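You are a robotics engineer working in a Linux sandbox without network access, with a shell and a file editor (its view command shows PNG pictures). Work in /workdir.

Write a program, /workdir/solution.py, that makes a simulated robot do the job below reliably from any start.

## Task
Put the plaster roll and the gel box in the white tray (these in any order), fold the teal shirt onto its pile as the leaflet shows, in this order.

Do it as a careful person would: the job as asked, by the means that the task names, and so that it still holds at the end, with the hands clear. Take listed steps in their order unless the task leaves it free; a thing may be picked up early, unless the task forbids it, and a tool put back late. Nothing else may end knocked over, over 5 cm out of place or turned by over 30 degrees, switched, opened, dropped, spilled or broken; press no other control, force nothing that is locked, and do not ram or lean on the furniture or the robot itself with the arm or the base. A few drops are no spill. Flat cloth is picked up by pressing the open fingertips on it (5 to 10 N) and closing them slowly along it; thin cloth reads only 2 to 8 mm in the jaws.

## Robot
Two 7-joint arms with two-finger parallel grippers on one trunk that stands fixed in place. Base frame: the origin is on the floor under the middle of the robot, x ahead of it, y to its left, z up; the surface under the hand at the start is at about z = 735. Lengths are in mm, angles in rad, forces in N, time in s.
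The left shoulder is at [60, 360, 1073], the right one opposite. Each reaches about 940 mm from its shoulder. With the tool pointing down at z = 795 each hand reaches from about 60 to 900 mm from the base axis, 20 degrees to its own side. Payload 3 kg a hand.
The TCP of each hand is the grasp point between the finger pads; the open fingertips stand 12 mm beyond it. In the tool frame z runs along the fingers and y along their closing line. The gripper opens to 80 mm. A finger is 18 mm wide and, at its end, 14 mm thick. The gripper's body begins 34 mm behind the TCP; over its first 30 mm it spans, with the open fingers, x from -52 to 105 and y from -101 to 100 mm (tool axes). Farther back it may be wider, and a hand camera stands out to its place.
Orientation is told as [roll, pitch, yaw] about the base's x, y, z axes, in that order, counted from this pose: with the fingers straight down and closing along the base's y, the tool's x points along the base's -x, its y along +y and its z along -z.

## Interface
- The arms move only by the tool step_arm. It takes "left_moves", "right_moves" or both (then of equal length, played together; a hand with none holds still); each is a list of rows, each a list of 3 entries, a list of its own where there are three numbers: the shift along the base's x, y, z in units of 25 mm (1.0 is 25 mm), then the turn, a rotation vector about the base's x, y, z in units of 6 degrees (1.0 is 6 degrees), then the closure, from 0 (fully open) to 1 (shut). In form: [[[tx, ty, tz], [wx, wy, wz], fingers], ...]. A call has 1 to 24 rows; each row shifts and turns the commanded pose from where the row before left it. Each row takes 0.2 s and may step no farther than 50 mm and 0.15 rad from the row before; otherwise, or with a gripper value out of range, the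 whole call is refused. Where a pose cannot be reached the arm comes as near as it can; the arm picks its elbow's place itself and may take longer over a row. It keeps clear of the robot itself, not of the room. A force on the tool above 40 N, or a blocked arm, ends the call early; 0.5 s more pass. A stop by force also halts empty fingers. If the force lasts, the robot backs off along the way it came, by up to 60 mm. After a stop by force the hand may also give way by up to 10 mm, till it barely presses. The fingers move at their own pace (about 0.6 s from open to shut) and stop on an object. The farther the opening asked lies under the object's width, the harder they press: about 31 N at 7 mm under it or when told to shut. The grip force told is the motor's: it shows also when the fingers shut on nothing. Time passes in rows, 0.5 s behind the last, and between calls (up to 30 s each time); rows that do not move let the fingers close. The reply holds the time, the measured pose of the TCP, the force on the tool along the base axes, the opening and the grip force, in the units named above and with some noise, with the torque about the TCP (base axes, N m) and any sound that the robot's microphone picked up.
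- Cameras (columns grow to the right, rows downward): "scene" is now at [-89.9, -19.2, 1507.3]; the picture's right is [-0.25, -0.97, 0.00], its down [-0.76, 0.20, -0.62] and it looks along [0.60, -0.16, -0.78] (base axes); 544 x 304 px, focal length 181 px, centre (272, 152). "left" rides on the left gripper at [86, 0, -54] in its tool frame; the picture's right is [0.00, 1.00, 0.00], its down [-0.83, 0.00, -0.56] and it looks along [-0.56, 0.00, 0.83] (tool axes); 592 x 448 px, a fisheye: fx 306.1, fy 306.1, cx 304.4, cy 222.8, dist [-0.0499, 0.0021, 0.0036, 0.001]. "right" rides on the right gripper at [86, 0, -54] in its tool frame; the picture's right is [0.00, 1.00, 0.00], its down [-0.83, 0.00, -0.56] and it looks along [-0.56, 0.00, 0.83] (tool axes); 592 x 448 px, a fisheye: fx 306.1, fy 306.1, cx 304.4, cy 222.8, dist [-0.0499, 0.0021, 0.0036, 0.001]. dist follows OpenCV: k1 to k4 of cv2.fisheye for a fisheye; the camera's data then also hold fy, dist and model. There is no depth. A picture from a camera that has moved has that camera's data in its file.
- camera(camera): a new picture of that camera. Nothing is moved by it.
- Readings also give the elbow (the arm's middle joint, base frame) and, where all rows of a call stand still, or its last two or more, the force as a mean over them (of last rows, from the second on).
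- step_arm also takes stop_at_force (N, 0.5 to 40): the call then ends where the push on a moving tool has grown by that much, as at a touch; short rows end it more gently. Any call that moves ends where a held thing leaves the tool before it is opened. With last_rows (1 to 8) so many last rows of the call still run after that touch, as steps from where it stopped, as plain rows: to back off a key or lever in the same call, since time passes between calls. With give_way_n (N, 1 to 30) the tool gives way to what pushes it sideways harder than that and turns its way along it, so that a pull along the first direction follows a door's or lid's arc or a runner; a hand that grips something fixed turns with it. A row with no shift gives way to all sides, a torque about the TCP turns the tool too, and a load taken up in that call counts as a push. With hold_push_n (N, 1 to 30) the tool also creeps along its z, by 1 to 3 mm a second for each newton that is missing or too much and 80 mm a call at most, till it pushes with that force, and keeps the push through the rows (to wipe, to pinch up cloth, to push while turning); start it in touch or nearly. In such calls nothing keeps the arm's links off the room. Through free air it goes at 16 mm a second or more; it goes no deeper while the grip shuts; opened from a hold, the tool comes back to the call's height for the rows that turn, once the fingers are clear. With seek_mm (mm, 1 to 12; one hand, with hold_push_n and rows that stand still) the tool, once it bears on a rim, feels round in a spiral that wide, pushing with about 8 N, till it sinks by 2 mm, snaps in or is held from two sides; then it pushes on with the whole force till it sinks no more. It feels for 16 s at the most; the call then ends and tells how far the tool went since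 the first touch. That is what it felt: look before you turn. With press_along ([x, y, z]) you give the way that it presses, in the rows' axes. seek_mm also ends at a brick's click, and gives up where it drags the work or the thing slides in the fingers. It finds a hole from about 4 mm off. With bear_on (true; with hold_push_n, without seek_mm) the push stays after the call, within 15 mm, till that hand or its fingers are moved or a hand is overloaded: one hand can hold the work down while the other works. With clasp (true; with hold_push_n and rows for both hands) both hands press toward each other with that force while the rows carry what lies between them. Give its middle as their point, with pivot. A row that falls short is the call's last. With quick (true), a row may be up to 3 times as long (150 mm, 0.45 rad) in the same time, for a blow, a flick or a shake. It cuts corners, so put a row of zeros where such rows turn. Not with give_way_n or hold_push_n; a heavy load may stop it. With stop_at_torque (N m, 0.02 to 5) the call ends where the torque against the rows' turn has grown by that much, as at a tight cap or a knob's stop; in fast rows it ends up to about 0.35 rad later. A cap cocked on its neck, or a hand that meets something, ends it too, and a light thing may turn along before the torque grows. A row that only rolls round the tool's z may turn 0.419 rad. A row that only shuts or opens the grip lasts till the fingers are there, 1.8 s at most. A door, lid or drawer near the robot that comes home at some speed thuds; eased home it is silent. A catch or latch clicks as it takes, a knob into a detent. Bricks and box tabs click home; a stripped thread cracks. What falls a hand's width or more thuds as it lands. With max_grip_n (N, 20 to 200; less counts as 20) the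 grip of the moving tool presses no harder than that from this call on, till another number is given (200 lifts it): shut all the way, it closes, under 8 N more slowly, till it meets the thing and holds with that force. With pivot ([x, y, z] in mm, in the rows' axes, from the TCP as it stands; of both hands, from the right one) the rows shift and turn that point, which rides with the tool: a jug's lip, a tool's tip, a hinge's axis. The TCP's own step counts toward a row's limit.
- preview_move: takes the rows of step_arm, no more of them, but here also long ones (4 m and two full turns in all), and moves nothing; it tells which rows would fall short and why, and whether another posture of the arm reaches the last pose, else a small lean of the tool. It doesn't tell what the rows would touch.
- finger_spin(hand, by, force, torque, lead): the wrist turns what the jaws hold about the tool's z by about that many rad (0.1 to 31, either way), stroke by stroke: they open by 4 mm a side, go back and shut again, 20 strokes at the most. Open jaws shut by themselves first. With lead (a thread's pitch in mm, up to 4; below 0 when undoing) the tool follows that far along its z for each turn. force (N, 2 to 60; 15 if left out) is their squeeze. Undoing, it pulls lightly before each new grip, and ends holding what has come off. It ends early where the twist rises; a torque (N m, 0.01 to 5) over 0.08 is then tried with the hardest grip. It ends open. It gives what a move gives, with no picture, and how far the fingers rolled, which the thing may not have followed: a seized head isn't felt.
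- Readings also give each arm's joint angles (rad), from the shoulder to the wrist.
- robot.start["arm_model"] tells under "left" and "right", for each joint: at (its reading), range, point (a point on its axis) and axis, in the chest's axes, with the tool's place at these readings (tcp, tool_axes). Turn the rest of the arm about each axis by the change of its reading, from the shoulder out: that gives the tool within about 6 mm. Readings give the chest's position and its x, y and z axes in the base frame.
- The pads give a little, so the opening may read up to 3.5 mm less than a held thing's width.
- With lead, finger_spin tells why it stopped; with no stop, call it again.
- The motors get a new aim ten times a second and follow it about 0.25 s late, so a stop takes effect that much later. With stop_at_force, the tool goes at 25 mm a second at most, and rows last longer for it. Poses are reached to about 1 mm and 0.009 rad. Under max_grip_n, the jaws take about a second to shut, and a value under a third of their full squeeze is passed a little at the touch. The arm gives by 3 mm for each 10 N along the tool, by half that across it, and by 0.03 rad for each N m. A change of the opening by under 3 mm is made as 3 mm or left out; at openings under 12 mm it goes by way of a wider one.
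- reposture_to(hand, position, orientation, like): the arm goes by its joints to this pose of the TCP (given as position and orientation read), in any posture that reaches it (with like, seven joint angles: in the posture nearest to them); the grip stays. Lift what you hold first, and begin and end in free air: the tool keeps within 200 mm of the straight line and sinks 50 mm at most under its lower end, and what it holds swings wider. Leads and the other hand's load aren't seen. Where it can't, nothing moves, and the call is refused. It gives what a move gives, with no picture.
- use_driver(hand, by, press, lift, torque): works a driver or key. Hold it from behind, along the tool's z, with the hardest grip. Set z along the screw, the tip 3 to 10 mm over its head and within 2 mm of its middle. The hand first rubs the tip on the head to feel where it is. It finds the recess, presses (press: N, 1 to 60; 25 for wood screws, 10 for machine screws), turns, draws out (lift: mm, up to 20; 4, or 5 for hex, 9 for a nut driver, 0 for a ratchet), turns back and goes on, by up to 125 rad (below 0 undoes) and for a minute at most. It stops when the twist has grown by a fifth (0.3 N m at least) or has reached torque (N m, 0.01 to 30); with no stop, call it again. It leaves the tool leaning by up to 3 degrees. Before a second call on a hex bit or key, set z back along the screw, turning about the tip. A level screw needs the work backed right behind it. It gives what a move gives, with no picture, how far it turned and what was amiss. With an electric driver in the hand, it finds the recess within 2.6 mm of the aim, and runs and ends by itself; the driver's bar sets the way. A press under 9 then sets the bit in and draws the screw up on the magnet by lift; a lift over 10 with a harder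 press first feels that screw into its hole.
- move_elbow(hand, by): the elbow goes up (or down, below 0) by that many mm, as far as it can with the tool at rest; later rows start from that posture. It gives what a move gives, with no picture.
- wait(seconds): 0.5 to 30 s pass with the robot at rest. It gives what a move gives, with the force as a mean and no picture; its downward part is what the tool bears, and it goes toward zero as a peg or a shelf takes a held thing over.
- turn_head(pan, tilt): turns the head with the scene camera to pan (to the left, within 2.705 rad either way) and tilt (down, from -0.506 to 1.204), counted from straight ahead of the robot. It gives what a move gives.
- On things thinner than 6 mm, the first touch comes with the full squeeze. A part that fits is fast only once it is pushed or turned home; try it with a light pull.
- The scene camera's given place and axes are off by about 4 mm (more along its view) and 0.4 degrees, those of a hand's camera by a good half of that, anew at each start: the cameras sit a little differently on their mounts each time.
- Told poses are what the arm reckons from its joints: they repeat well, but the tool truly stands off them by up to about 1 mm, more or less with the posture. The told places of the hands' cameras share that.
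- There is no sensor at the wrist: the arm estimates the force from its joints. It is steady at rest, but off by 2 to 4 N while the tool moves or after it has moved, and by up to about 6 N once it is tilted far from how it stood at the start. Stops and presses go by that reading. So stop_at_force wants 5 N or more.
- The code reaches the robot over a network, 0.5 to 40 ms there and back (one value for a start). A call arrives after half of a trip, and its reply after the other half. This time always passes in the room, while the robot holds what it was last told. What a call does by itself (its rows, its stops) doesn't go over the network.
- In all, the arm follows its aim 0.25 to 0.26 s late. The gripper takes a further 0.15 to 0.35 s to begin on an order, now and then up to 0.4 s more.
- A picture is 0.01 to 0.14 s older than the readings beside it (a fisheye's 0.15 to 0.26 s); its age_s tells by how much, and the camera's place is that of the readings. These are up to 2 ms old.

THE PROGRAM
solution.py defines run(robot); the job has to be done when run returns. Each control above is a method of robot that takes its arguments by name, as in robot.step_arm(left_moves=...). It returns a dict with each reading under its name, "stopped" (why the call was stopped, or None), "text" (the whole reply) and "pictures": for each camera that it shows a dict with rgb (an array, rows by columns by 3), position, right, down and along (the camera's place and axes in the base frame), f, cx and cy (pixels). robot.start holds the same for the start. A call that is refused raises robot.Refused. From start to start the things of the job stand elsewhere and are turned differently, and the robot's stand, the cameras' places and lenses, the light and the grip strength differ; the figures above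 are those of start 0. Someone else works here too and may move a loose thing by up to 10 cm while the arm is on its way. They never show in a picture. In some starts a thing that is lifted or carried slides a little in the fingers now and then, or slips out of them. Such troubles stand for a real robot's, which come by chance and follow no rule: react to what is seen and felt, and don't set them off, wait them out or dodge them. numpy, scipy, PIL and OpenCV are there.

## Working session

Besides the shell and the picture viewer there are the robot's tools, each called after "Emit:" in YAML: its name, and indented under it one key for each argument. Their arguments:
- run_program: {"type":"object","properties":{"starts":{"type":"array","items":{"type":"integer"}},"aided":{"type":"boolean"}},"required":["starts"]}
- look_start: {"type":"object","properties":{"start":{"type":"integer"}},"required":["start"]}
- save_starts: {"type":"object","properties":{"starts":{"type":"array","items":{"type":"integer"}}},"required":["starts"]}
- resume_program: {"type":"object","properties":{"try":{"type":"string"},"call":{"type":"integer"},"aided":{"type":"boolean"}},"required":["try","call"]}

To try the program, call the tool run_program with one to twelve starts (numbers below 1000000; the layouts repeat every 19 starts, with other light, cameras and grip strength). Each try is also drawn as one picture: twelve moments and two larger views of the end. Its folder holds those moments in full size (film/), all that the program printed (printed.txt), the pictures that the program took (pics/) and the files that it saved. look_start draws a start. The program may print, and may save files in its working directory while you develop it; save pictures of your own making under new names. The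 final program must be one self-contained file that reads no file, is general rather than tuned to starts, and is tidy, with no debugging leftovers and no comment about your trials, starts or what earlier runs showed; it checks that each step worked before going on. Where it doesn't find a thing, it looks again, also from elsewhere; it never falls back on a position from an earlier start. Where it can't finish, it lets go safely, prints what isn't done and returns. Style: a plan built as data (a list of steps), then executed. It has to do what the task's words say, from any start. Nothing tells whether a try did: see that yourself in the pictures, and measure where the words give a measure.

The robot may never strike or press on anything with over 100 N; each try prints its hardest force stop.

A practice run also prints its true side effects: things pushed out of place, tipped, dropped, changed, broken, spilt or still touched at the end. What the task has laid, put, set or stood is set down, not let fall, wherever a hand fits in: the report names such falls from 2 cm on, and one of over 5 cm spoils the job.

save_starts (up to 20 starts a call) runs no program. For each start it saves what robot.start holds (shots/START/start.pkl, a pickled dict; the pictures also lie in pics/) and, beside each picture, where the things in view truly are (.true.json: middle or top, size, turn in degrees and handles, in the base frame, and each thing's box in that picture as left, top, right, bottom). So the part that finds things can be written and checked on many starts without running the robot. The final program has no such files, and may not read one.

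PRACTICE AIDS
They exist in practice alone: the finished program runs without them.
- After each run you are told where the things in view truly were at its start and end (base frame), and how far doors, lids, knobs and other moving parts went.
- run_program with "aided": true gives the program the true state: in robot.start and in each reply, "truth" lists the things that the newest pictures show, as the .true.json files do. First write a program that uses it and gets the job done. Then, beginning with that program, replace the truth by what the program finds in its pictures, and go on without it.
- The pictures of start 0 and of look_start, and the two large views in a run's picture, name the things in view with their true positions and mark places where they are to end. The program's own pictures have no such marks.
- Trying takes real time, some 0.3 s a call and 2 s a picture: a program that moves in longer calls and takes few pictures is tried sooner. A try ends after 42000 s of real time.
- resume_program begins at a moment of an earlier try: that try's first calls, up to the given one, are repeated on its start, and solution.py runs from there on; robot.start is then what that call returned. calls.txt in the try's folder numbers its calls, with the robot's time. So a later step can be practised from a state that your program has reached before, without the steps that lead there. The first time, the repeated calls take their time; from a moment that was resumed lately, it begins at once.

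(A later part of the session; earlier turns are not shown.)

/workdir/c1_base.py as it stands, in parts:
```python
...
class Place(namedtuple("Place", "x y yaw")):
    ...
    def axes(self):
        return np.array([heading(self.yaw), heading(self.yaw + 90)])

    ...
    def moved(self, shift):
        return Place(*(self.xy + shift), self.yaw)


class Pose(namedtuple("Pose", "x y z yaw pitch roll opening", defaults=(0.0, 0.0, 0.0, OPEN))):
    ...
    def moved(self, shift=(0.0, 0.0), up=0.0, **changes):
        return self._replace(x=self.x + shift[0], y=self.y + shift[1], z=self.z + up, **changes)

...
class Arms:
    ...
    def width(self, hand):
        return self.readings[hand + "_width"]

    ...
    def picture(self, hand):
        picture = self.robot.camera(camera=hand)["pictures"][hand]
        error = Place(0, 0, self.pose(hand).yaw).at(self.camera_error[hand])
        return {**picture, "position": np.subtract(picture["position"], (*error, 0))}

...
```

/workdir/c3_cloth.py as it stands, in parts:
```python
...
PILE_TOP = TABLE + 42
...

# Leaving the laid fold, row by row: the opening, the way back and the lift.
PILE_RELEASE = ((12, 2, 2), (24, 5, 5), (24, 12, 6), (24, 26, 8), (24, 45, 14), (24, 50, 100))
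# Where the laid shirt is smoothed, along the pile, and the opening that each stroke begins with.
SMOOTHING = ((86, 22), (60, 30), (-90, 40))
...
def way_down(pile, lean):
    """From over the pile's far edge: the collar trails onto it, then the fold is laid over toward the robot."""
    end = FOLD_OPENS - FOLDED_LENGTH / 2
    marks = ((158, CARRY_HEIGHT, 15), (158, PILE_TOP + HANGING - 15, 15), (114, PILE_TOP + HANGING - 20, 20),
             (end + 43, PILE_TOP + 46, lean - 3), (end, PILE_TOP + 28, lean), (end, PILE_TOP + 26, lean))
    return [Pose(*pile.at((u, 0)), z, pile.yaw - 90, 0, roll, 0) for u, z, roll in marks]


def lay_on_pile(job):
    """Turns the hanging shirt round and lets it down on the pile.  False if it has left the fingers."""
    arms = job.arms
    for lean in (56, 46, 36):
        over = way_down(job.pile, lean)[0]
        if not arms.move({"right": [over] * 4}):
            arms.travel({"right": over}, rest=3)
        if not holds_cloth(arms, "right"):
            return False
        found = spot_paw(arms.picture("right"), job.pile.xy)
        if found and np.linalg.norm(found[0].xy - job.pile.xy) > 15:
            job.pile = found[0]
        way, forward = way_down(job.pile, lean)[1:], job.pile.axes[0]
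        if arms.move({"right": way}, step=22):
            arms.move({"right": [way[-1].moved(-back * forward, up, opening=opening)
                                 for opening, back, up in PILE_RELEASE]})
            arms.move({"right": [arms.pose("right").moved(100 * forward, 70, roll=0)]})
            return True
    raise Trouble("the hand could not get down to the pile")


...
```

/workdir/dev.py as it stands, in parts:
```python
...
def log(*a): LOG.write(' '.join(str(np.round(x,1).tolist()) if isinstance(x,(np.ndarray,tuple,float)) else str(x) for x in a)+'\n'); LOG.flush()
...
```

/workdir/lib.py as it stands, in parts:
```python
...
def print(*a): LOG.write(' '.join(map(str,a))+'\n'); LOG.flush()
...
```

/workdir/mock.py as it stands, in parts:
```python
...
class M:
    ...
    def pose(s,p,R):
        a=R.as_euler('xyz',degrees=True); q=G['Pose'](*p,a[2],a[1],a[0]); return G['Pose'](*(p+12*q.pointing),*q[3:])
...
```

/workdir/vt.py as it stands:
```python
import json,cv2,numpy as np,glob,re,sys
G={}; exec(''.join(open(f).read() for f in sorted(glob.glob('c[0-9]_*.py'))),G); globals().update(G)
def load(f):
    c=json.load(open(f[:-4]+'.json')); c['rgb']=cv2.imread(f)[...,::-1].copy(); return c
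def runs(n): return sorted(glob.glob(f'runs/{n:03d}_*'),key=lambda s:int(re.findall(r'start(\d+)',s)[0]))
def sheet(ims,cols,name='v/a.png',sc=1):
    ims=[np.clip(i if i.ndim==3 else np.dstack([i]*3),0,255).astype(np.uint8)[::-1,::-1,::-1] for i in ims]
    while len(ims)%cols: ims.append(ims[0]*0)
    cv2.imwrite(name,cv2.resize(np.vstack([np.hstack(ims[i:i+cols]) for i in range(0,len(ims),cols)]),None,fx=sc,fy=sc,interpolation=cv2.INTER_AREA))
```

```bash
cd /workdir && ls runs | tail -20; ls runs/025_start342 runs/025_start342/film; ls runs/025_start342/pics | tail -20; tail -30 runs/025_start342/calls.txt | cut -c1-260; cat top2.py; cat dev.py; cat e.py; cat mk.sh sm.sh
```

```text
018_start338
018_start340
019_start338
020_start335
021_start335
022_start335
023_start335
024_start338
025_start342
025_start343
025_start345
025_start346
025_start347
025_start350
025_start354
025_start355
025_start357
025_start358
025_start359
025_start360
runs/025_start342:
calls.txt
film
film.png
pics
printed.txt
solution.py

runs/025_start342/film:
00_0s.png
01_16s.png
02_29s.png
03_47s.png
04_63s.png
05_84s.png
06_99s.png
07_120s.png
08_137s.png
09_164s.png
10_186s.png
11_215s.png
118_right.json
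118_right.png
120_right.json
120_right.png
123_right.json
123_right.png
137_right.json
137_right.png
139_right.json
139_right.png
141_right.json
141_right.png
143_right.json
143_right.png
146_right.json
146_right.png
148_right.json
148_right.png
149_right.json
149_right.png
93 168.0 s camera
94 170.6 s step_arm
95 170.6 s camera
96 172.5 s step_arm
97 172.5 s camera
98 174.7 s step_arm
99 174.7 s camera
100 177.1 s step_arm
101 180.4 s step_arm
102 181.3 s step_arm
103 182.9 s step_arm
104 185.8 s step_arm
105 186.8 s step_arm
106 188.5 s step_arm
107 201.0 s step_arm
108 201.9 s step_arm
109 202.6 s step_arm
110 204.8 s step_arm
111 204.8 s camera
112 206.3 s step_arm
113 206.3 s camera
114 208.5 s step_arm
115 208.5 s camera
116 211.0 s step_arm
117 211.0 s camera
118 213.0 s step_arm
119 213.0 s camera
120 215.1 s step_arm
121 215.1 s camera
122 215.2 s camera
# top2.py RUN : final top view of an unaided run in the pile's true frame; prints edges
from vt import *
import os
PILES={0:(596,-560,-7),1:(556,-722,13),2:(530,-563,-10),3:(644,-560,1),4:(558,-556,2),5:(639,-604,-28),6:(581,-552,4),7:(528,-509,-3),8:(500,-582,-5),9:(550,-680,9),10:(552,-592,-5),11:(502,-600,-5),12:(536,-660,14),13:(515,-518,4),14:(512,-554,-6),15:(563,-511,-8),16:(513,-670,-14),17:(496,-729,-3),18:(620,-598,-8)}
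cells=[]; S=os.environ.get('S'); sc=float(os.environ.get('SC',1))
for d in runs(int(sys.argv[1])):
    k=re.findall(r'start(\d+)',d)[0]
    if S and k not in S.split(','): continue
    R=sorted(glob.glob(d+'/pics/*_right.png'))
    p=load(R[int(os.environ.get('I',-1))]); v=Map(p,float(os.environ.get('Z',790)),np.array(p['position'][:2]),400)
    Q=Place(*PILES[int(k)%19])
    g=np.dstack(np.meshgrid(np.arange(-160,160.),np.arange(-135,135.),indexing='ij')); P=Q.at(g)
    im=np.dstack([v.sample(v.rgb[...,c],P) for c in range(3)]); im=np.clip(255*(im/np.percentile(im,97)*.9)**.7,0,255).astype(np.uint8).copy()
    for m,c in((0,(255,0,0)),(25,(0,0,255)),(-25,(0,0,255))): cv2.rectangle(im,(135-94-m,160-114-m),(135+94+m,160+114+m),c,1)
    im=im[::-1,::-1,::-1].copy(); cv2.putText(im,k,(3,14),0,.5,(0,0,255),1)
    cells.append(im)
n=int(os.environ.get('C',4))
while len(cells)%n: cells.append(cells[0]*0)
cv2.imwrite('v/a.png',cv2.resize(np.vstack([np.hstack(cells[i:i+n]) for i in range(0,len(cells),n)]),None,fx=sc,fy=sc,interpolation=cv2.INTER_AREA))
print('start  left right collar fold (edge minus pile edge, outward +)  | width length | max corner | widths at u=-90,0,60')
for d in runs(int(sys.argv[1])):
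    k=re.findall(r'start(\d+)',d)[0]
    if S and k not in S.split(','): continue
    p=load(sorted(glob.glob(d+'/pics/*_right.png'))[-1]); v=Map(p,790,np.array(p['position'][:2]),400); Q=Place(*PILES[int(k)%19])
    P=Q.local(v.points(v.teal())); P=P[(abs(P)<160).all(1)]
    lo,hi=np.percentile(P,[.05,99.95],axis=0)
    w=[np.ptp(P[abs(P[:,0]-u)<2][:,1]) for u in(-90,0,60)]; c=[(lambda a:(a.max()+a.min())/2)(P[abs(P[:,0]-u)<2][:,1]) for u in(-90,0,60)]
    f=spot_paw(p,Q.xy)
    print(k,*np.round([hi[1]-94.5,-lo[1]-94.5,hi[0]-114.5,-lo[0]-114.5]).astype(int),'|',*np.round([hi[1]-lo[1],hi[0]-lo[0]]).astype(int),'| w',*np.round(w).astype(int),'c',*np.round(c).astype(int),'| paw',f and (np.round(Q.local(f[0].xy)).astype(int),round(wrapped(f[0].yaw-Q.yaw)),round(f[1])))

# ---- dev harness
import os, time, json
import re
RUN=int((re.findall(r'/(\d\d\d)_',os.getcwd()) or [0])[-1]); START=int((re.findall(r'start(\d+)',os.getcwd()) or [0])[-1])
LOG=open('log.txt','w')
def log(*a): LOG.write(' '.join(str(np.round(x,1).tolist()) if isinstance(x,(np.ndarray,tuple,float)) else str(x) for x in a)+'\n'); LOG.flush()
class Spy:
    def __init__(s,r): s.r=r; s.start=r.start; s.Refused=r.Refused; s.truth={}; s.take(r.start); s.t0=time.time()
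    def take(s,r):
        for t in r.get('truth') or []:
            n=t['name']
            if n=='folded teal shirt': n='pile' if t['centre'][2]>757 else 'under'
            s.truth[n]=t
    def __getattr__(s,n):
        def f(**k):
            r=getattr(s.r,n)(**k); s.take(r)
            if n=='step_arm':
                hs=[h for h in HANDS if h+'_moves' in k]
                log('  m',r['clock'],len(k[hs[0]+'_moves']),*[f"{h[0]}{np.round(r[h+'_position']).astype(int).tolist()} F{np.round(r[h+'_force']).astype(int).tolist()} w{r[h+'_width']} q{np.round(r[h+'_joint angles'],1)[[0,1,2,4,6]].tolist()}".replace(', ',',') for h in hs],'real %d'%(time.time()-s.t0))
                if 'hold_push_n' in k: log('W',*[r[h+'_width'] for h in hs])
                if r['stopped']: log('! stopped',r['clock'],r['stopped'])
                for x in r:
                    if 'reach' in x or 'short' in x: log('!',r['clock'],x[:22],str(r[x])[:110])
            if n=='reposture_to': log('R',r['clock'],k['hand'],np.array(r[k['hand']+'_joint angles']))
            if n=='camera' and 'teal shirt' in s.truth: log('Z',s.truth['teal shirt'].get('top_z'),{a:b for a,b in s.truth['teal shirt'].items() if a not in('name','box')})
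            return r
        return f
NOTE=[0]; job_log=log; LAST=[None]
def note(place,view,mask):
    sig=(len(view.rgb),round(view.sample(mask,view.points(mask)).size/1500))
    if sig==LAST[0]: return
    LAST[0]=sig
    NOTE[0]+=1; im=np.clip(view.rgb,0,255).astype(np.uint8).copy(); c=place.at((220,0)) if len(im)>600 else place.xy
    r,q=((c-view.origin)/view.scale).astype(int); h=270 if len(im)>600 else 170
    im=np.pad(im,((h,h),(h,h),(0,0)))[r:r+2*h,q:q+2*h]; cv2.imwrite(f'o{NOTE[0]}.png' if len(view.rgb)>600 else f'p{NOTE[0]}.png',im[::-1,::-1,::-1])
    S=Sight(place,view,mask)
    if len(view.rgb)>600: log('P',tuple(place),'L',side_edge(S,1,(20,120,220,320,400)).astype(int),'R',side_edge(S,-1,(20,120,220,320,400)).astype(int))
    else:
        p=place.local(view.points(mask)); p=p[(abs(p)<150).all(1)]; log('P',tuple(place),'ext',np.percentile(p,[.2,99.8],axis=0).T.round())
_run=run
def noted(f):
    def g(*a):
        s=f(*a); note(*s); return s
    return g
find_shirt=noted(find_shirt); find_packet=noted(find_packet); _fp=find_paw
def find_paw(job,near):
    r=_fp(job,near); log('paw',r and (*r[0],r[1])); job.pile and tline(job.arms.robot,job.pile,'B'); return r
def run(robot):
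    robot=Spy(robot); globals().update(VAR.get(START,{})); log('#',VAR.get(START))
    jobs=[]; init=Job.__init__
    def keep(s,r): init(s,r); jobs.append(s)
    Job.__init__=keep
    _run(robot); job=jobs[0]; arms=job.arms
    json.dump(robot.truth,open('truth.json','w'))
    if job.pile: views(robot,job)
def views(robot,job):
    arms=job.arms; p=job.pile; arms.rise(height=960); view=Map(arms.look('right',p.xy+(30,0),1010),800,p.xy,250); LAST[0]=None; note(p,view,view.teal())
    tline(robot,p,'T')
    for n,(at,yaw,pit) in enumerate((((-20,200),-90,-45),((-150,0),0,-25))):
        g=Pose(*p.at(at),865 if n else 845,p.yaw+yaw,pit)
        arms.move({'right':[g.but(z=980),g,g]}); im=arms.picture('right')['rgb']; cv2.imwrite(f'q{n}.png',im[::-1,::-1,::-1]); arms.rise(height=980)
def tline(robot,p,tag):
    t=robot.truth.get('teal shirt'); q=robot.truth.get('pile')
    if t and q:
        Q=Place(*q['centre'][:2],q['yaw']+90); L=lambda a:np.round(Q.local(np.array(a)[...,:2])).astype(int).tolist()
        log(tag+' top',t['top_z'],'corners',L(t['corners']),'neck',L(t['neck']),'hem',L(t['own_corners'][:2]),'pile moved',np.round(Q.xy-p.xy))
VAR={}
#!/bin/bash
cat c[0-9]_*.py dev.py "$@" > solution.py; python3 -m py_compile solution.py
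#!/bin/bash
date; for d in $(ls -d runs/$(printf %03d $1)_* | sort -V); do echo "${d#*_start} $(grep -E '^W' $d/log.txt | tr -d 'W' | tr '\n' '|') Z$(grep -E '^Z' $d/log.txt | awk '{print int($2)}' | uniq | tr '\n' ' ') $(grep -E '^P.*L' $d/log.txt | tail -1 | sed 's/.*\] L/L/' | tr -d ',') $(grep ext $d/log.txt | head -1 | sed 's/.*ext//;s/\.0//g'| tr -d ',[]') $(grep '^T' $d/log.txt | sed 's/pile moved//;s/corners//;s/T top [0-9.]*//;s/\.0//g'| tr -d ',')"; done; grep '^!' runs/$(printf %03d $1)_*/log.txt | grep -v "changed by as much" | cut -c10-150
```

```bash
cd /workdir && cat pl.py; python3 top2.py 25; for s in 342 343 347 355 359 350 358; do echo $s; cat runs/025_start$s/printed.txt; done
```

```text
# pl.py RUN : hanging picture and first picture after the lay-down
from vt import *
import os
exec(open('top2.py').read().split('\n')[3]); cols=[]; S=os.environ.get('S')
for d in runs(int(sys.argv[1])):
    k=re.findall(r'start(\d+)',d)[0]
    if S and k not in S.split(','): continue
    R=[load(f) for f in sorted(glob.glob(d+'/pics/*_right.png'))[1:]]; Q=Place(*PILES[int(k)%19])
    i=max(i for i,p in enumerate(R) if abs(p['right'][0])>.7 and p['position'][2]>1040 and p['position'][1]<-380)
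    v=Map(R[i+1],785,Q.xy,300); g=np.dstack(np.meshgrid(np.arange(-250,140.),np.arange(-148,148.),indexing='ij')); P=Q.at(g)
    a=np.dstack([v.sample(v.rgb[...,c],P) for c in range(3)])[::-1,::-1]
    im=np.vstack([cv2.resize(R[i]['rgb'],(296,224),interpolation=cv2.INTER_AREA),a]); im=np.clip(255*(im/np.percentile(im,97))**.7,0,255).astype(np.uint8)[...,::-1].copy()
    cv2.putText(im,k,(3,14),0,.5,(0,0,255),1); cols.append(im)
cv2.imwrite('v/a.png',cv2.resize(np.hstack(cols[:6]),None,fx=.7,fy=.7,interpolation=cv2.INTER_AREA))
start  left right collar fold (edge minus pile edge, outward +)  | width length | max corner | widths at u=-90,0,60
342 2 -13 -44 45 | 178 230 | w 175 162 153 c 7 0 0 | paw (array([-100,   24]), -7, 802)
343 -7 -12 -27 45 | 170 247 | w 160 162 162 c 3 -1 0 | paw (array([-78,   7]), -5, 790)
345 3 2 2 2 | 194 233 | w 195 178 171 c 1 0 -1 | paw (array([18,  3]), 1, 799)
346 -1 1 -1 8 | 189 235 | w 187 173 167 c -1 0 0 | paw (array([22,  2]), 0, 799)
347 4 -14 -32 45 | 180 243 | w 176 163 163 c 12 1 3 | paw (array([-74,  23]), -4, 798)
350 -3 8 9 9 | 194 247 | w 195 169 169 c -5 -6 -4 | paw (array([33, -8]), 0, 815)
354 3 -5 -13 11 | 187 227 | w 185 178 169 c 6 -1 0 | paw (array([7, 1]), -7, 796)
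355 7 -14 -28 45 | 182 246 | w 178 163 164 c 12 2 4 | paw (array([-81,  24]), -4, 797)
357 0 -2 -16 15 | 187 228 | w 185 180 175 c 2 4 0 | paw (array([0, 9]), 2, 801)
358 -7 6 -4 6 | 188 231 | w 190 165 169 c -6 -4 -3 | paw (array([20, -7]), -2, 813)
359 7 -13 -28 45 | 182 246 | w 176 165 165 c 12 2 4 | paw (array([-67,  19]), -5, 799)
360 1 5 6 8 | 195 243 | w 197 179 175 c -2 3 1 | paw (array([25,  6]), 3, 817)
342
Stopped: the shirt does not lie square on the pile.
Not done: see that the shirt lies square on the pile
343
Stopped: the shirt does not lie square on the pile.
Not done: see that the shirt lies square on the pile
347
Stopped: the shirt does not lie square on the pile.
Not done: see that the shirt lies square on the pile
355
Stopped: the shirt does not lie square on the pile.
Not done: see that the shirt lies square on the pile
359
Stopped: the shirt does not lie square on the pile.
Not done: see that the shirt lies square on the pile
350
The roll and the box are in the tray, and the shirt lies folded on its pile.
358
The roll and the box are in the tray, and the shirt lies folded on its pile.
```

View /workdir/v/a.png

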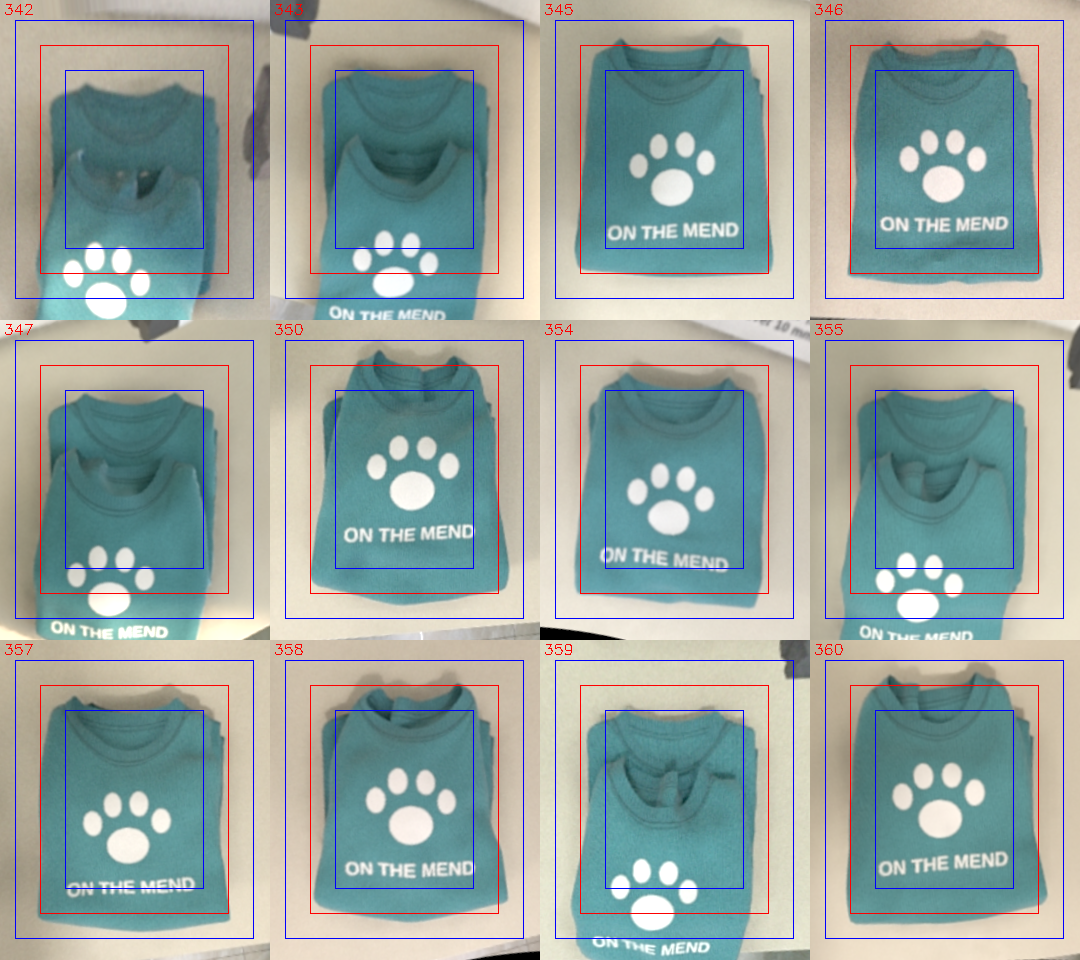

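```bash
cd /workdir && cat > clr2.py <<'E'
import numpy as np
def clear(marks):
    out=[]
    for a,b in zip(marks,marks[1:]):
        c=[]
        for s in np.linspace(0,1,11):
            u,z,r=np.array(a)*(1-s)+np.array(b)*s; r=np.radians(r)
            p=np.array([np.sin(r),-np.cos(r)]); l=np.array([-np.cos(r),-np.sin(r)])
            face=np.array([u,z])-46*p+np.linspace(0,101,102)[:,None]*l
            d=np.maximum(np.abs(face[:,0])-114.5,face[:,1]-777)
            dd=np.hypot(np.maximum(np.abs(face[:,0])-114.5,0),np.maximum(face[:,1]-777,0))
            c.append(min(np.where(d<0,d,dd).min(),(face[:,1]-735).min()))
        out.append(round(min(c),1))
    return out
for fo,h in((53,184),(62,177)):
    e=fo-114.5
    print(fo,'old',clear([(114,777+h-20,20),(e+43,823,53),(e,805,56),(e,803,56)]))
    for r in(48,45,42,40):
        print(fo,r,clear([(114,777+h-20,20),(e+43,823,r),(e,805,56),(e,803,56)]), clear([(114,777+h-20,20),(e+43,823,r),(e+15,811,r+6),(e,805,56),(e,803,56)]))
E
python3 clr2.py; for s in 350 358 359 342; do echo $s; grep -n "" runs/025_start$s/calls.txt | sed -n '68,100p' | awk '{printf "%s:%s ", $2,$4}' | sed 's/step_arm/m/g;s/camera/c/g'; echo; done
```

```text
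53 old [np.float64(-2.1), np.float64(-2.1), np.float64(10.0)]
53 48 [np.float64(5.5), np.float64(5.5), np.float64(10.0)] [np.float64(5.5), np.float64(5.5), np.float64(11.0), np.float64(10.0)]
53 45 [np.float64(10.7), np.float64(10.6), np.float64(10.0)] [np.float64(10.7), np.float64(10.7), np.float64(12.0), np.float64(10.0)]
53 42 [np.float64(16.0), np.float64(12.0), np.float64(10.0)] [np.float64(16.0), np.float64(15.9), np.float64(12.0), np.float64(10.0)]
53 40 [np.float64(19.6), np.float64(12.0), np.float64(10.0)] [np.float64(19.6), np.float64(19.2), np.float64(12.0), np.float64(10.0)]
62 old [np.float64(-7.0), np.float64(-7.0), np.float64(9.1)]
62 48 [np.float64(1.7), np.float64(-0.2), np.float64(9.1)] [np.float64(1.7), np.float64(-0.5), np.float64(3.7), np.float64(9.1)]
62 45 [np.float64(7.1), np.float64(4.1), np.float64(9.1)] [np.float64(7.1), np.float64(4.4), np.float64(7.6), np.float64(9.1)]
62 42 [np.float64(12.6), np.float64(7.3), np.float64(9.1)] [np.float64(12.6), np.float64(9.7), np.float64(10.2), np.float64(9.1)]
62 40 [np.float64(16.4), np.float64(8.5), np.float64(9.1)] [np.float64(16.4), np.float64(13.2), np.float64(10.3), np.float64(9.1)]
350
122.9:c 126.0:m 126.0:c 127.8:m 127.8:c 131.8:m 131.8:c 135.7:m 135.7:c 139.3:m 139.3:c 140.4:m 143.9:m 146.8:m 152.2:m 152.9:m 152.9:c 156.5:m 159.1:m 159.1:c 163.3:m 165.2:m 167.2:m 171.2:m 171.2:c 172.9:m 178.1:m 179.0:m 180.6:m 183.5:m 184.5:m 186.2:m 198.8:m 
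358
139.4:c 142.6:m 142.6:c 144.4:m 144.4:c 148.4:m 148.4:c 152.4:m 152.4:c 156.2:m 156.2:c 157.3:m 160.7:m 163.6:m 168.9:m 170.1:m 170.1:c 173.7:m 176.3:m 176.4:c 180.5:m 182.5:m 184.5:m 188.8:m 188.8:c 190.7:m 198.5:m 199.6:m 201.2:m 209.3:m 210.2:m 212.0:m 214.9:m 
359
111.0:c 114.8:m 114.8:c 116.3:m 123.4:m 127.8:m 130.7:m 132.6:m 136.4:m 139.1:m 139.1:c 142.2:m 142.2:c 144.2:m 145.9:reposture_to 145.9:c 149.9:m 149.9:c 153.8:m 153.8:c 157.5:m 157.5:c 158.7:m 163.1:m 166.0:m 171.3:m 172.2:m 172.2:c 175.8:m 178.2:m 178.2:c 182.3:m 184.2:m 
342
119.7:c 123.2:m 123.2:c 125.0:m 125.0:c 129.7:m 129.7:c 133.7:m 133.7:c 137.4:m 137.4:c 138.5:m 142.7:m 145.4:m 150.7:m 151.6:m 151.6:c 155.9:m 157.8:m 160.2:m 164.3:m 164.3:c 165.8:m 165.8:c 168.0:m 168.0:c 170.6:m 170.6:c 172.5:m 172.5:c 174.7:m 174.7:c 177.1:m 
```

```bash
cd /workdir && python3 - <<'E'
s=open('c3_cloth.py').read()
s=s.replace('''# Leaving the laid fold, row by row: the opening, the way back and the lift.
PILE_RELEASE = ((12, 2, 2), (24, 5, 5), (24, 12, 6), (24, 26, 8), (24, 45, 14), (24, 50, 100))
''','''# Leaving the laid fold: the opening, then row by row the way back and the lift.
FOLD_LOOSE = 32
FOLD_STROKE = ((7, 1), (21, 3), (40, 9), (45, 95))
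''')
s=s.replace('''             (end + 43, PILE_TOP + 46, lean - 3), (end''','''             (end + 43, PILE_TOP + 46, lean - 14), (end''')
s=s.replace('''def lay_on_pile(job):''','''def leave_fold(arms, laid, forward):
    """Opens the fingers clear of the pile and, once they are open, draws them off the gathered fold."""
    loose = laid.moved(-5 * forward, 0.4 * FOLD_LOOSE - 5, opening=FOLD_LOOSE)
    for _ in range(3):
        arms.move({"right": [loose] * 2})
        if arms.width("right") > FOLD_LOOSE - 3:
            break
    arms.move({"right": [loose.moved(-back * forward, up) for back, up in FOLD_STROKE]})
    arms.move({"right": [arms.pose("right").moved(100 * forward, 70, roll=0)]})


def lay_on_pile(job):''')
s=s.replace('''        way, forward = way_down(job.pile, lean)[1:], job.pile.axes[0]
        if arms.move({"right": way}, step=22):
            arms.move({"right": [way[-1].moved(-back * forward, up, opening=opening)
                                 for opening, back, up in PILE_RELEASE]})
            arms.move({"right": [arms.pose("right").moved(100 * forward, 70, roll=0)]})
            return True
''','''        way = way_down(job.pile, lean)[1:]
        if arms.move({"right": way}, step=22):
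            leave_fold(arms, way[-1], job.pile.axes[0])
            return True
''')
open('c3_cloth.py','w').write(s)
open('e.py','w').write('''VAR={342:dict(FOLD_LOOSE=24),347:dict(FOLD_LOOSE=24),338:dict(FOLD_LOOSE=24),350:dict(FOLD_LOOSE=32),
343:dict(FOLD_LOOSE=32),359:dict(FOLD_LOOSE=32),358:dict(FOLD_LOOSE=32),335:dict(FOLD_LOOSE=32),
355:dict(FOLD_LOOSE=42),327:dict(FOLD_LOOSE=42),360:dict(FOLD_LOOSE=42),354:dict(FOLD_LOOSE=42)}
_lf=leave_fold
def leave_fold(arms,laid,forward):
    n=[0]; mv=arms.move
    def snap():
        cv2.imwrite(f'r{n[0]}.png',arms.picture('right')['rgb'][...,::-1]); n[0]+=1
    def move(*a,**k):
        r=mv(*a,**k); snap(); return r
    log('LEAVE'); snap(); arms.move=move; _lf(arms,laid,forward); del arms.move
''')
E
./mk.sh e.py; cat mock.py | head -60; python3 mock.py 0 8 17 2>&1 | tail -12
```

```text
# dry run with synthetic pictures: catches crashes, refused rows, reach and arm clearance
import sys,os,pickle,numpy as np,json,copy,cv2
from scipy.spatial.transform import Rotation as Rot
sys.path.insert(0,'/workdir'); os.chdir('/workdir'); from truth import truth; from clr import gap
class Refused(Exception): pass
R0=np.diag([-1.,1,-1])
class M:
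    Refused=Refused
    def __init__(s,i):
        s.start=pickle.load(open(f'/workdir/shots/{i}/start.pkl','rb')); T=TR[i]; s.r=copy.deepcopy(s.start); s.n=0; P=G['Place']
        sh=T['teal shirt']; s.hem=np.array([sh['own_corners'][0][0],sh['centre'][1]]); s.held=None; s.gaps={}; s.far={}; s.pics=0
        pl=lambda t,a=0:P(*t['centre'][:2],t['yaw']+a)
        s.tray=pl(T['white tray'],90); s.th={'r':pl(T['plaster roll']),'b':pl(T['gel box'])}
        p=T.get('folded teal shirtTrue'); s.pile=pl(p,90) if p else P(s.hem[0]+130,s.hem[1]-390,5)
        for h in('left','right'): s.r[h+'_joint angles']=[0]*7
    def pose(s,p,R):
        a=R.as_euler('xyz',degrees=True); q=G['Pose'](*p,a[2],a[1],a[0]); return G['Pose'](*(p+12*q.pointing),*q[3:])
    def step_arm(s,**k):
        json.dumps(k); hs=[h for h in('left','right') if h+'_moves' in k]; n=len(k[hs[0]+'_moves']); assert 1<=n<=24 and all(len(k[h+'_moves'])==n for h in hs)
        st={h:[np.array(s.r[h+'_position']),Rot.from_euler('xyz',s.r[h+'_orientation'])] for h in('left','right')}
        for j in range(n):
            for h in hs:
                d,w,g=k[h+'_moves'][j]
                assert np.linalg.norm(d)*25<=50.001 and np.linalg.norm(w)*np.radians(6)<=.15 and 0<=g<=1,(d,w,g)
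                st[h]=[st[h][0]+np.array(d)*25,Rot.from_rotvec(np.array(w)*np.radians(6))*st[h][1]]; q=s.pose(*st[h])
                G['WRIST_REACH']+=6; ok=G['reaches'](h,q); G['WRIST_REACH']-=6
                if not ok: s.far[(s.n,h[0])]=np.round(q[:6]).astype(int).tolist()
                s.r[h+'_width']=max(4,80*(1-g))
            l,r=(s.pose(*st[h]) for h in('left','right'))
            if np.linalg.norm(l.xy-r.xy)<420 and j%2: s.gaps[s.n]=min(s.gaps.get(s.n,999),gap(l,r))
        for h in hs: s.r[h+'_position']=st[h][0].tolist(); s.r[h+'_orientation']=st[h][1].as_euler('xyz').tolist()
        l=s.pose(*st['left'])
        if k.get('max_grip_n')==20: n_=min(s.th,key=lambda n:np.linalg.norm(s.th[n].xy-l.xy)); assert np.linalg.norm(s.th[n_].xy-l.xy)<6; s.held=(n_,s.th[n_].yaw-l.yaw)
        if k.get('max_grip_n')==200 and s.held: s.th[s.held[0]]=G['Place'](*l.xy,l.yaw+s.held[1]); s.held=None
        if s.held: s.r['left_width']={'r':45,'b':31}[s.held[0]]
        if 'hold_push_n' in k: s.n+=1
        s.r['clock']+=.2*n+.5
        return dict(s.r)
    def camera(s,camera):
        c=dict(s.start['pictures'][camera]); s.pics+=1
        if camera!='scene':
            R=Rot.from_euler('xyz',s.r[camera+'_orientation']).as_matrix()@R0
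            c.update(position=np.array(s.r[camera+'_position'])+R@[86,0,-54],right=R@[0,1,0],down=R@[-.827,0,-.562],along=R@[-.562,0,.827])
            im=np.zeros((448,592,3),np.uint8)+np.uint8([200,190,170]); rect=G['rectangle']
            def px(P,z):
                P=G['along_line'](P,5,True); u,v=G['project'](c,np.c_[P,P[:,0]*0+z]); return (np.c_[u,v]*8).round().astype(np.int32)
            def poly(P,z,col): cv2.fillPoly(im,[px(P,z)],col,shift=3)
            teal=(60,140,140)
            if s.n<3: poly(G['shirt_outline']([1,-1][:s.n])+s.hem,740,teal)
            elif s.n==3: poly(rect(222,186)+s.hem+(335,0),745,teal)
            z=766 if s.n<4 or s.r['right_width']<10 else 800; poly(s.pile.at(rect(229,189)),z,teal)
            for p,r in zip(G['PAW'],(20,11,11,11,11)): poly(s.pile.at(p+r*G['heading'](np.arange(0,360,20)).T),z,(230,230,230))
            poly(s.tray.at(G['TRAY']),765,(235,235,235))
            for n,t,col in(('r',G['ROLL'],(220,165,130)),('b',G['BOX'],(220,200,30))):
                L=t.lies[0]; f=739 if G['in_tray'](s.tray,[s.th[n].xy]) else 735; o=s.th[n].at(L.outline)
                cv2.fillPoly(im,[cv2.convexHull(np.vstack([px(o,f),px(o,f+L.height)]))],col,shift=3)
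            c['rgb']=im
        return {'pictures':{camera:c}}
    def __getattr__(s,n): return lambda **k: dict(s.r)
TR={i:truth(i) for i in range(19)}
0 176s 7 33 [[-16, 95], [0, -15], [-80, 0]] {0: 78, 1: 41, 2: 50, 3: 110} 
8 175s 7 33 [[-14, 85], [0, -15], [-70, 0]] {0: 69, 1: 46, 2: 60, 3: 109} 
17 175s 7 33 [[-20, 130], [0, -15], [-60, 0]] {0: 63, 1: 47, 2: 61, 3: 109} 
```

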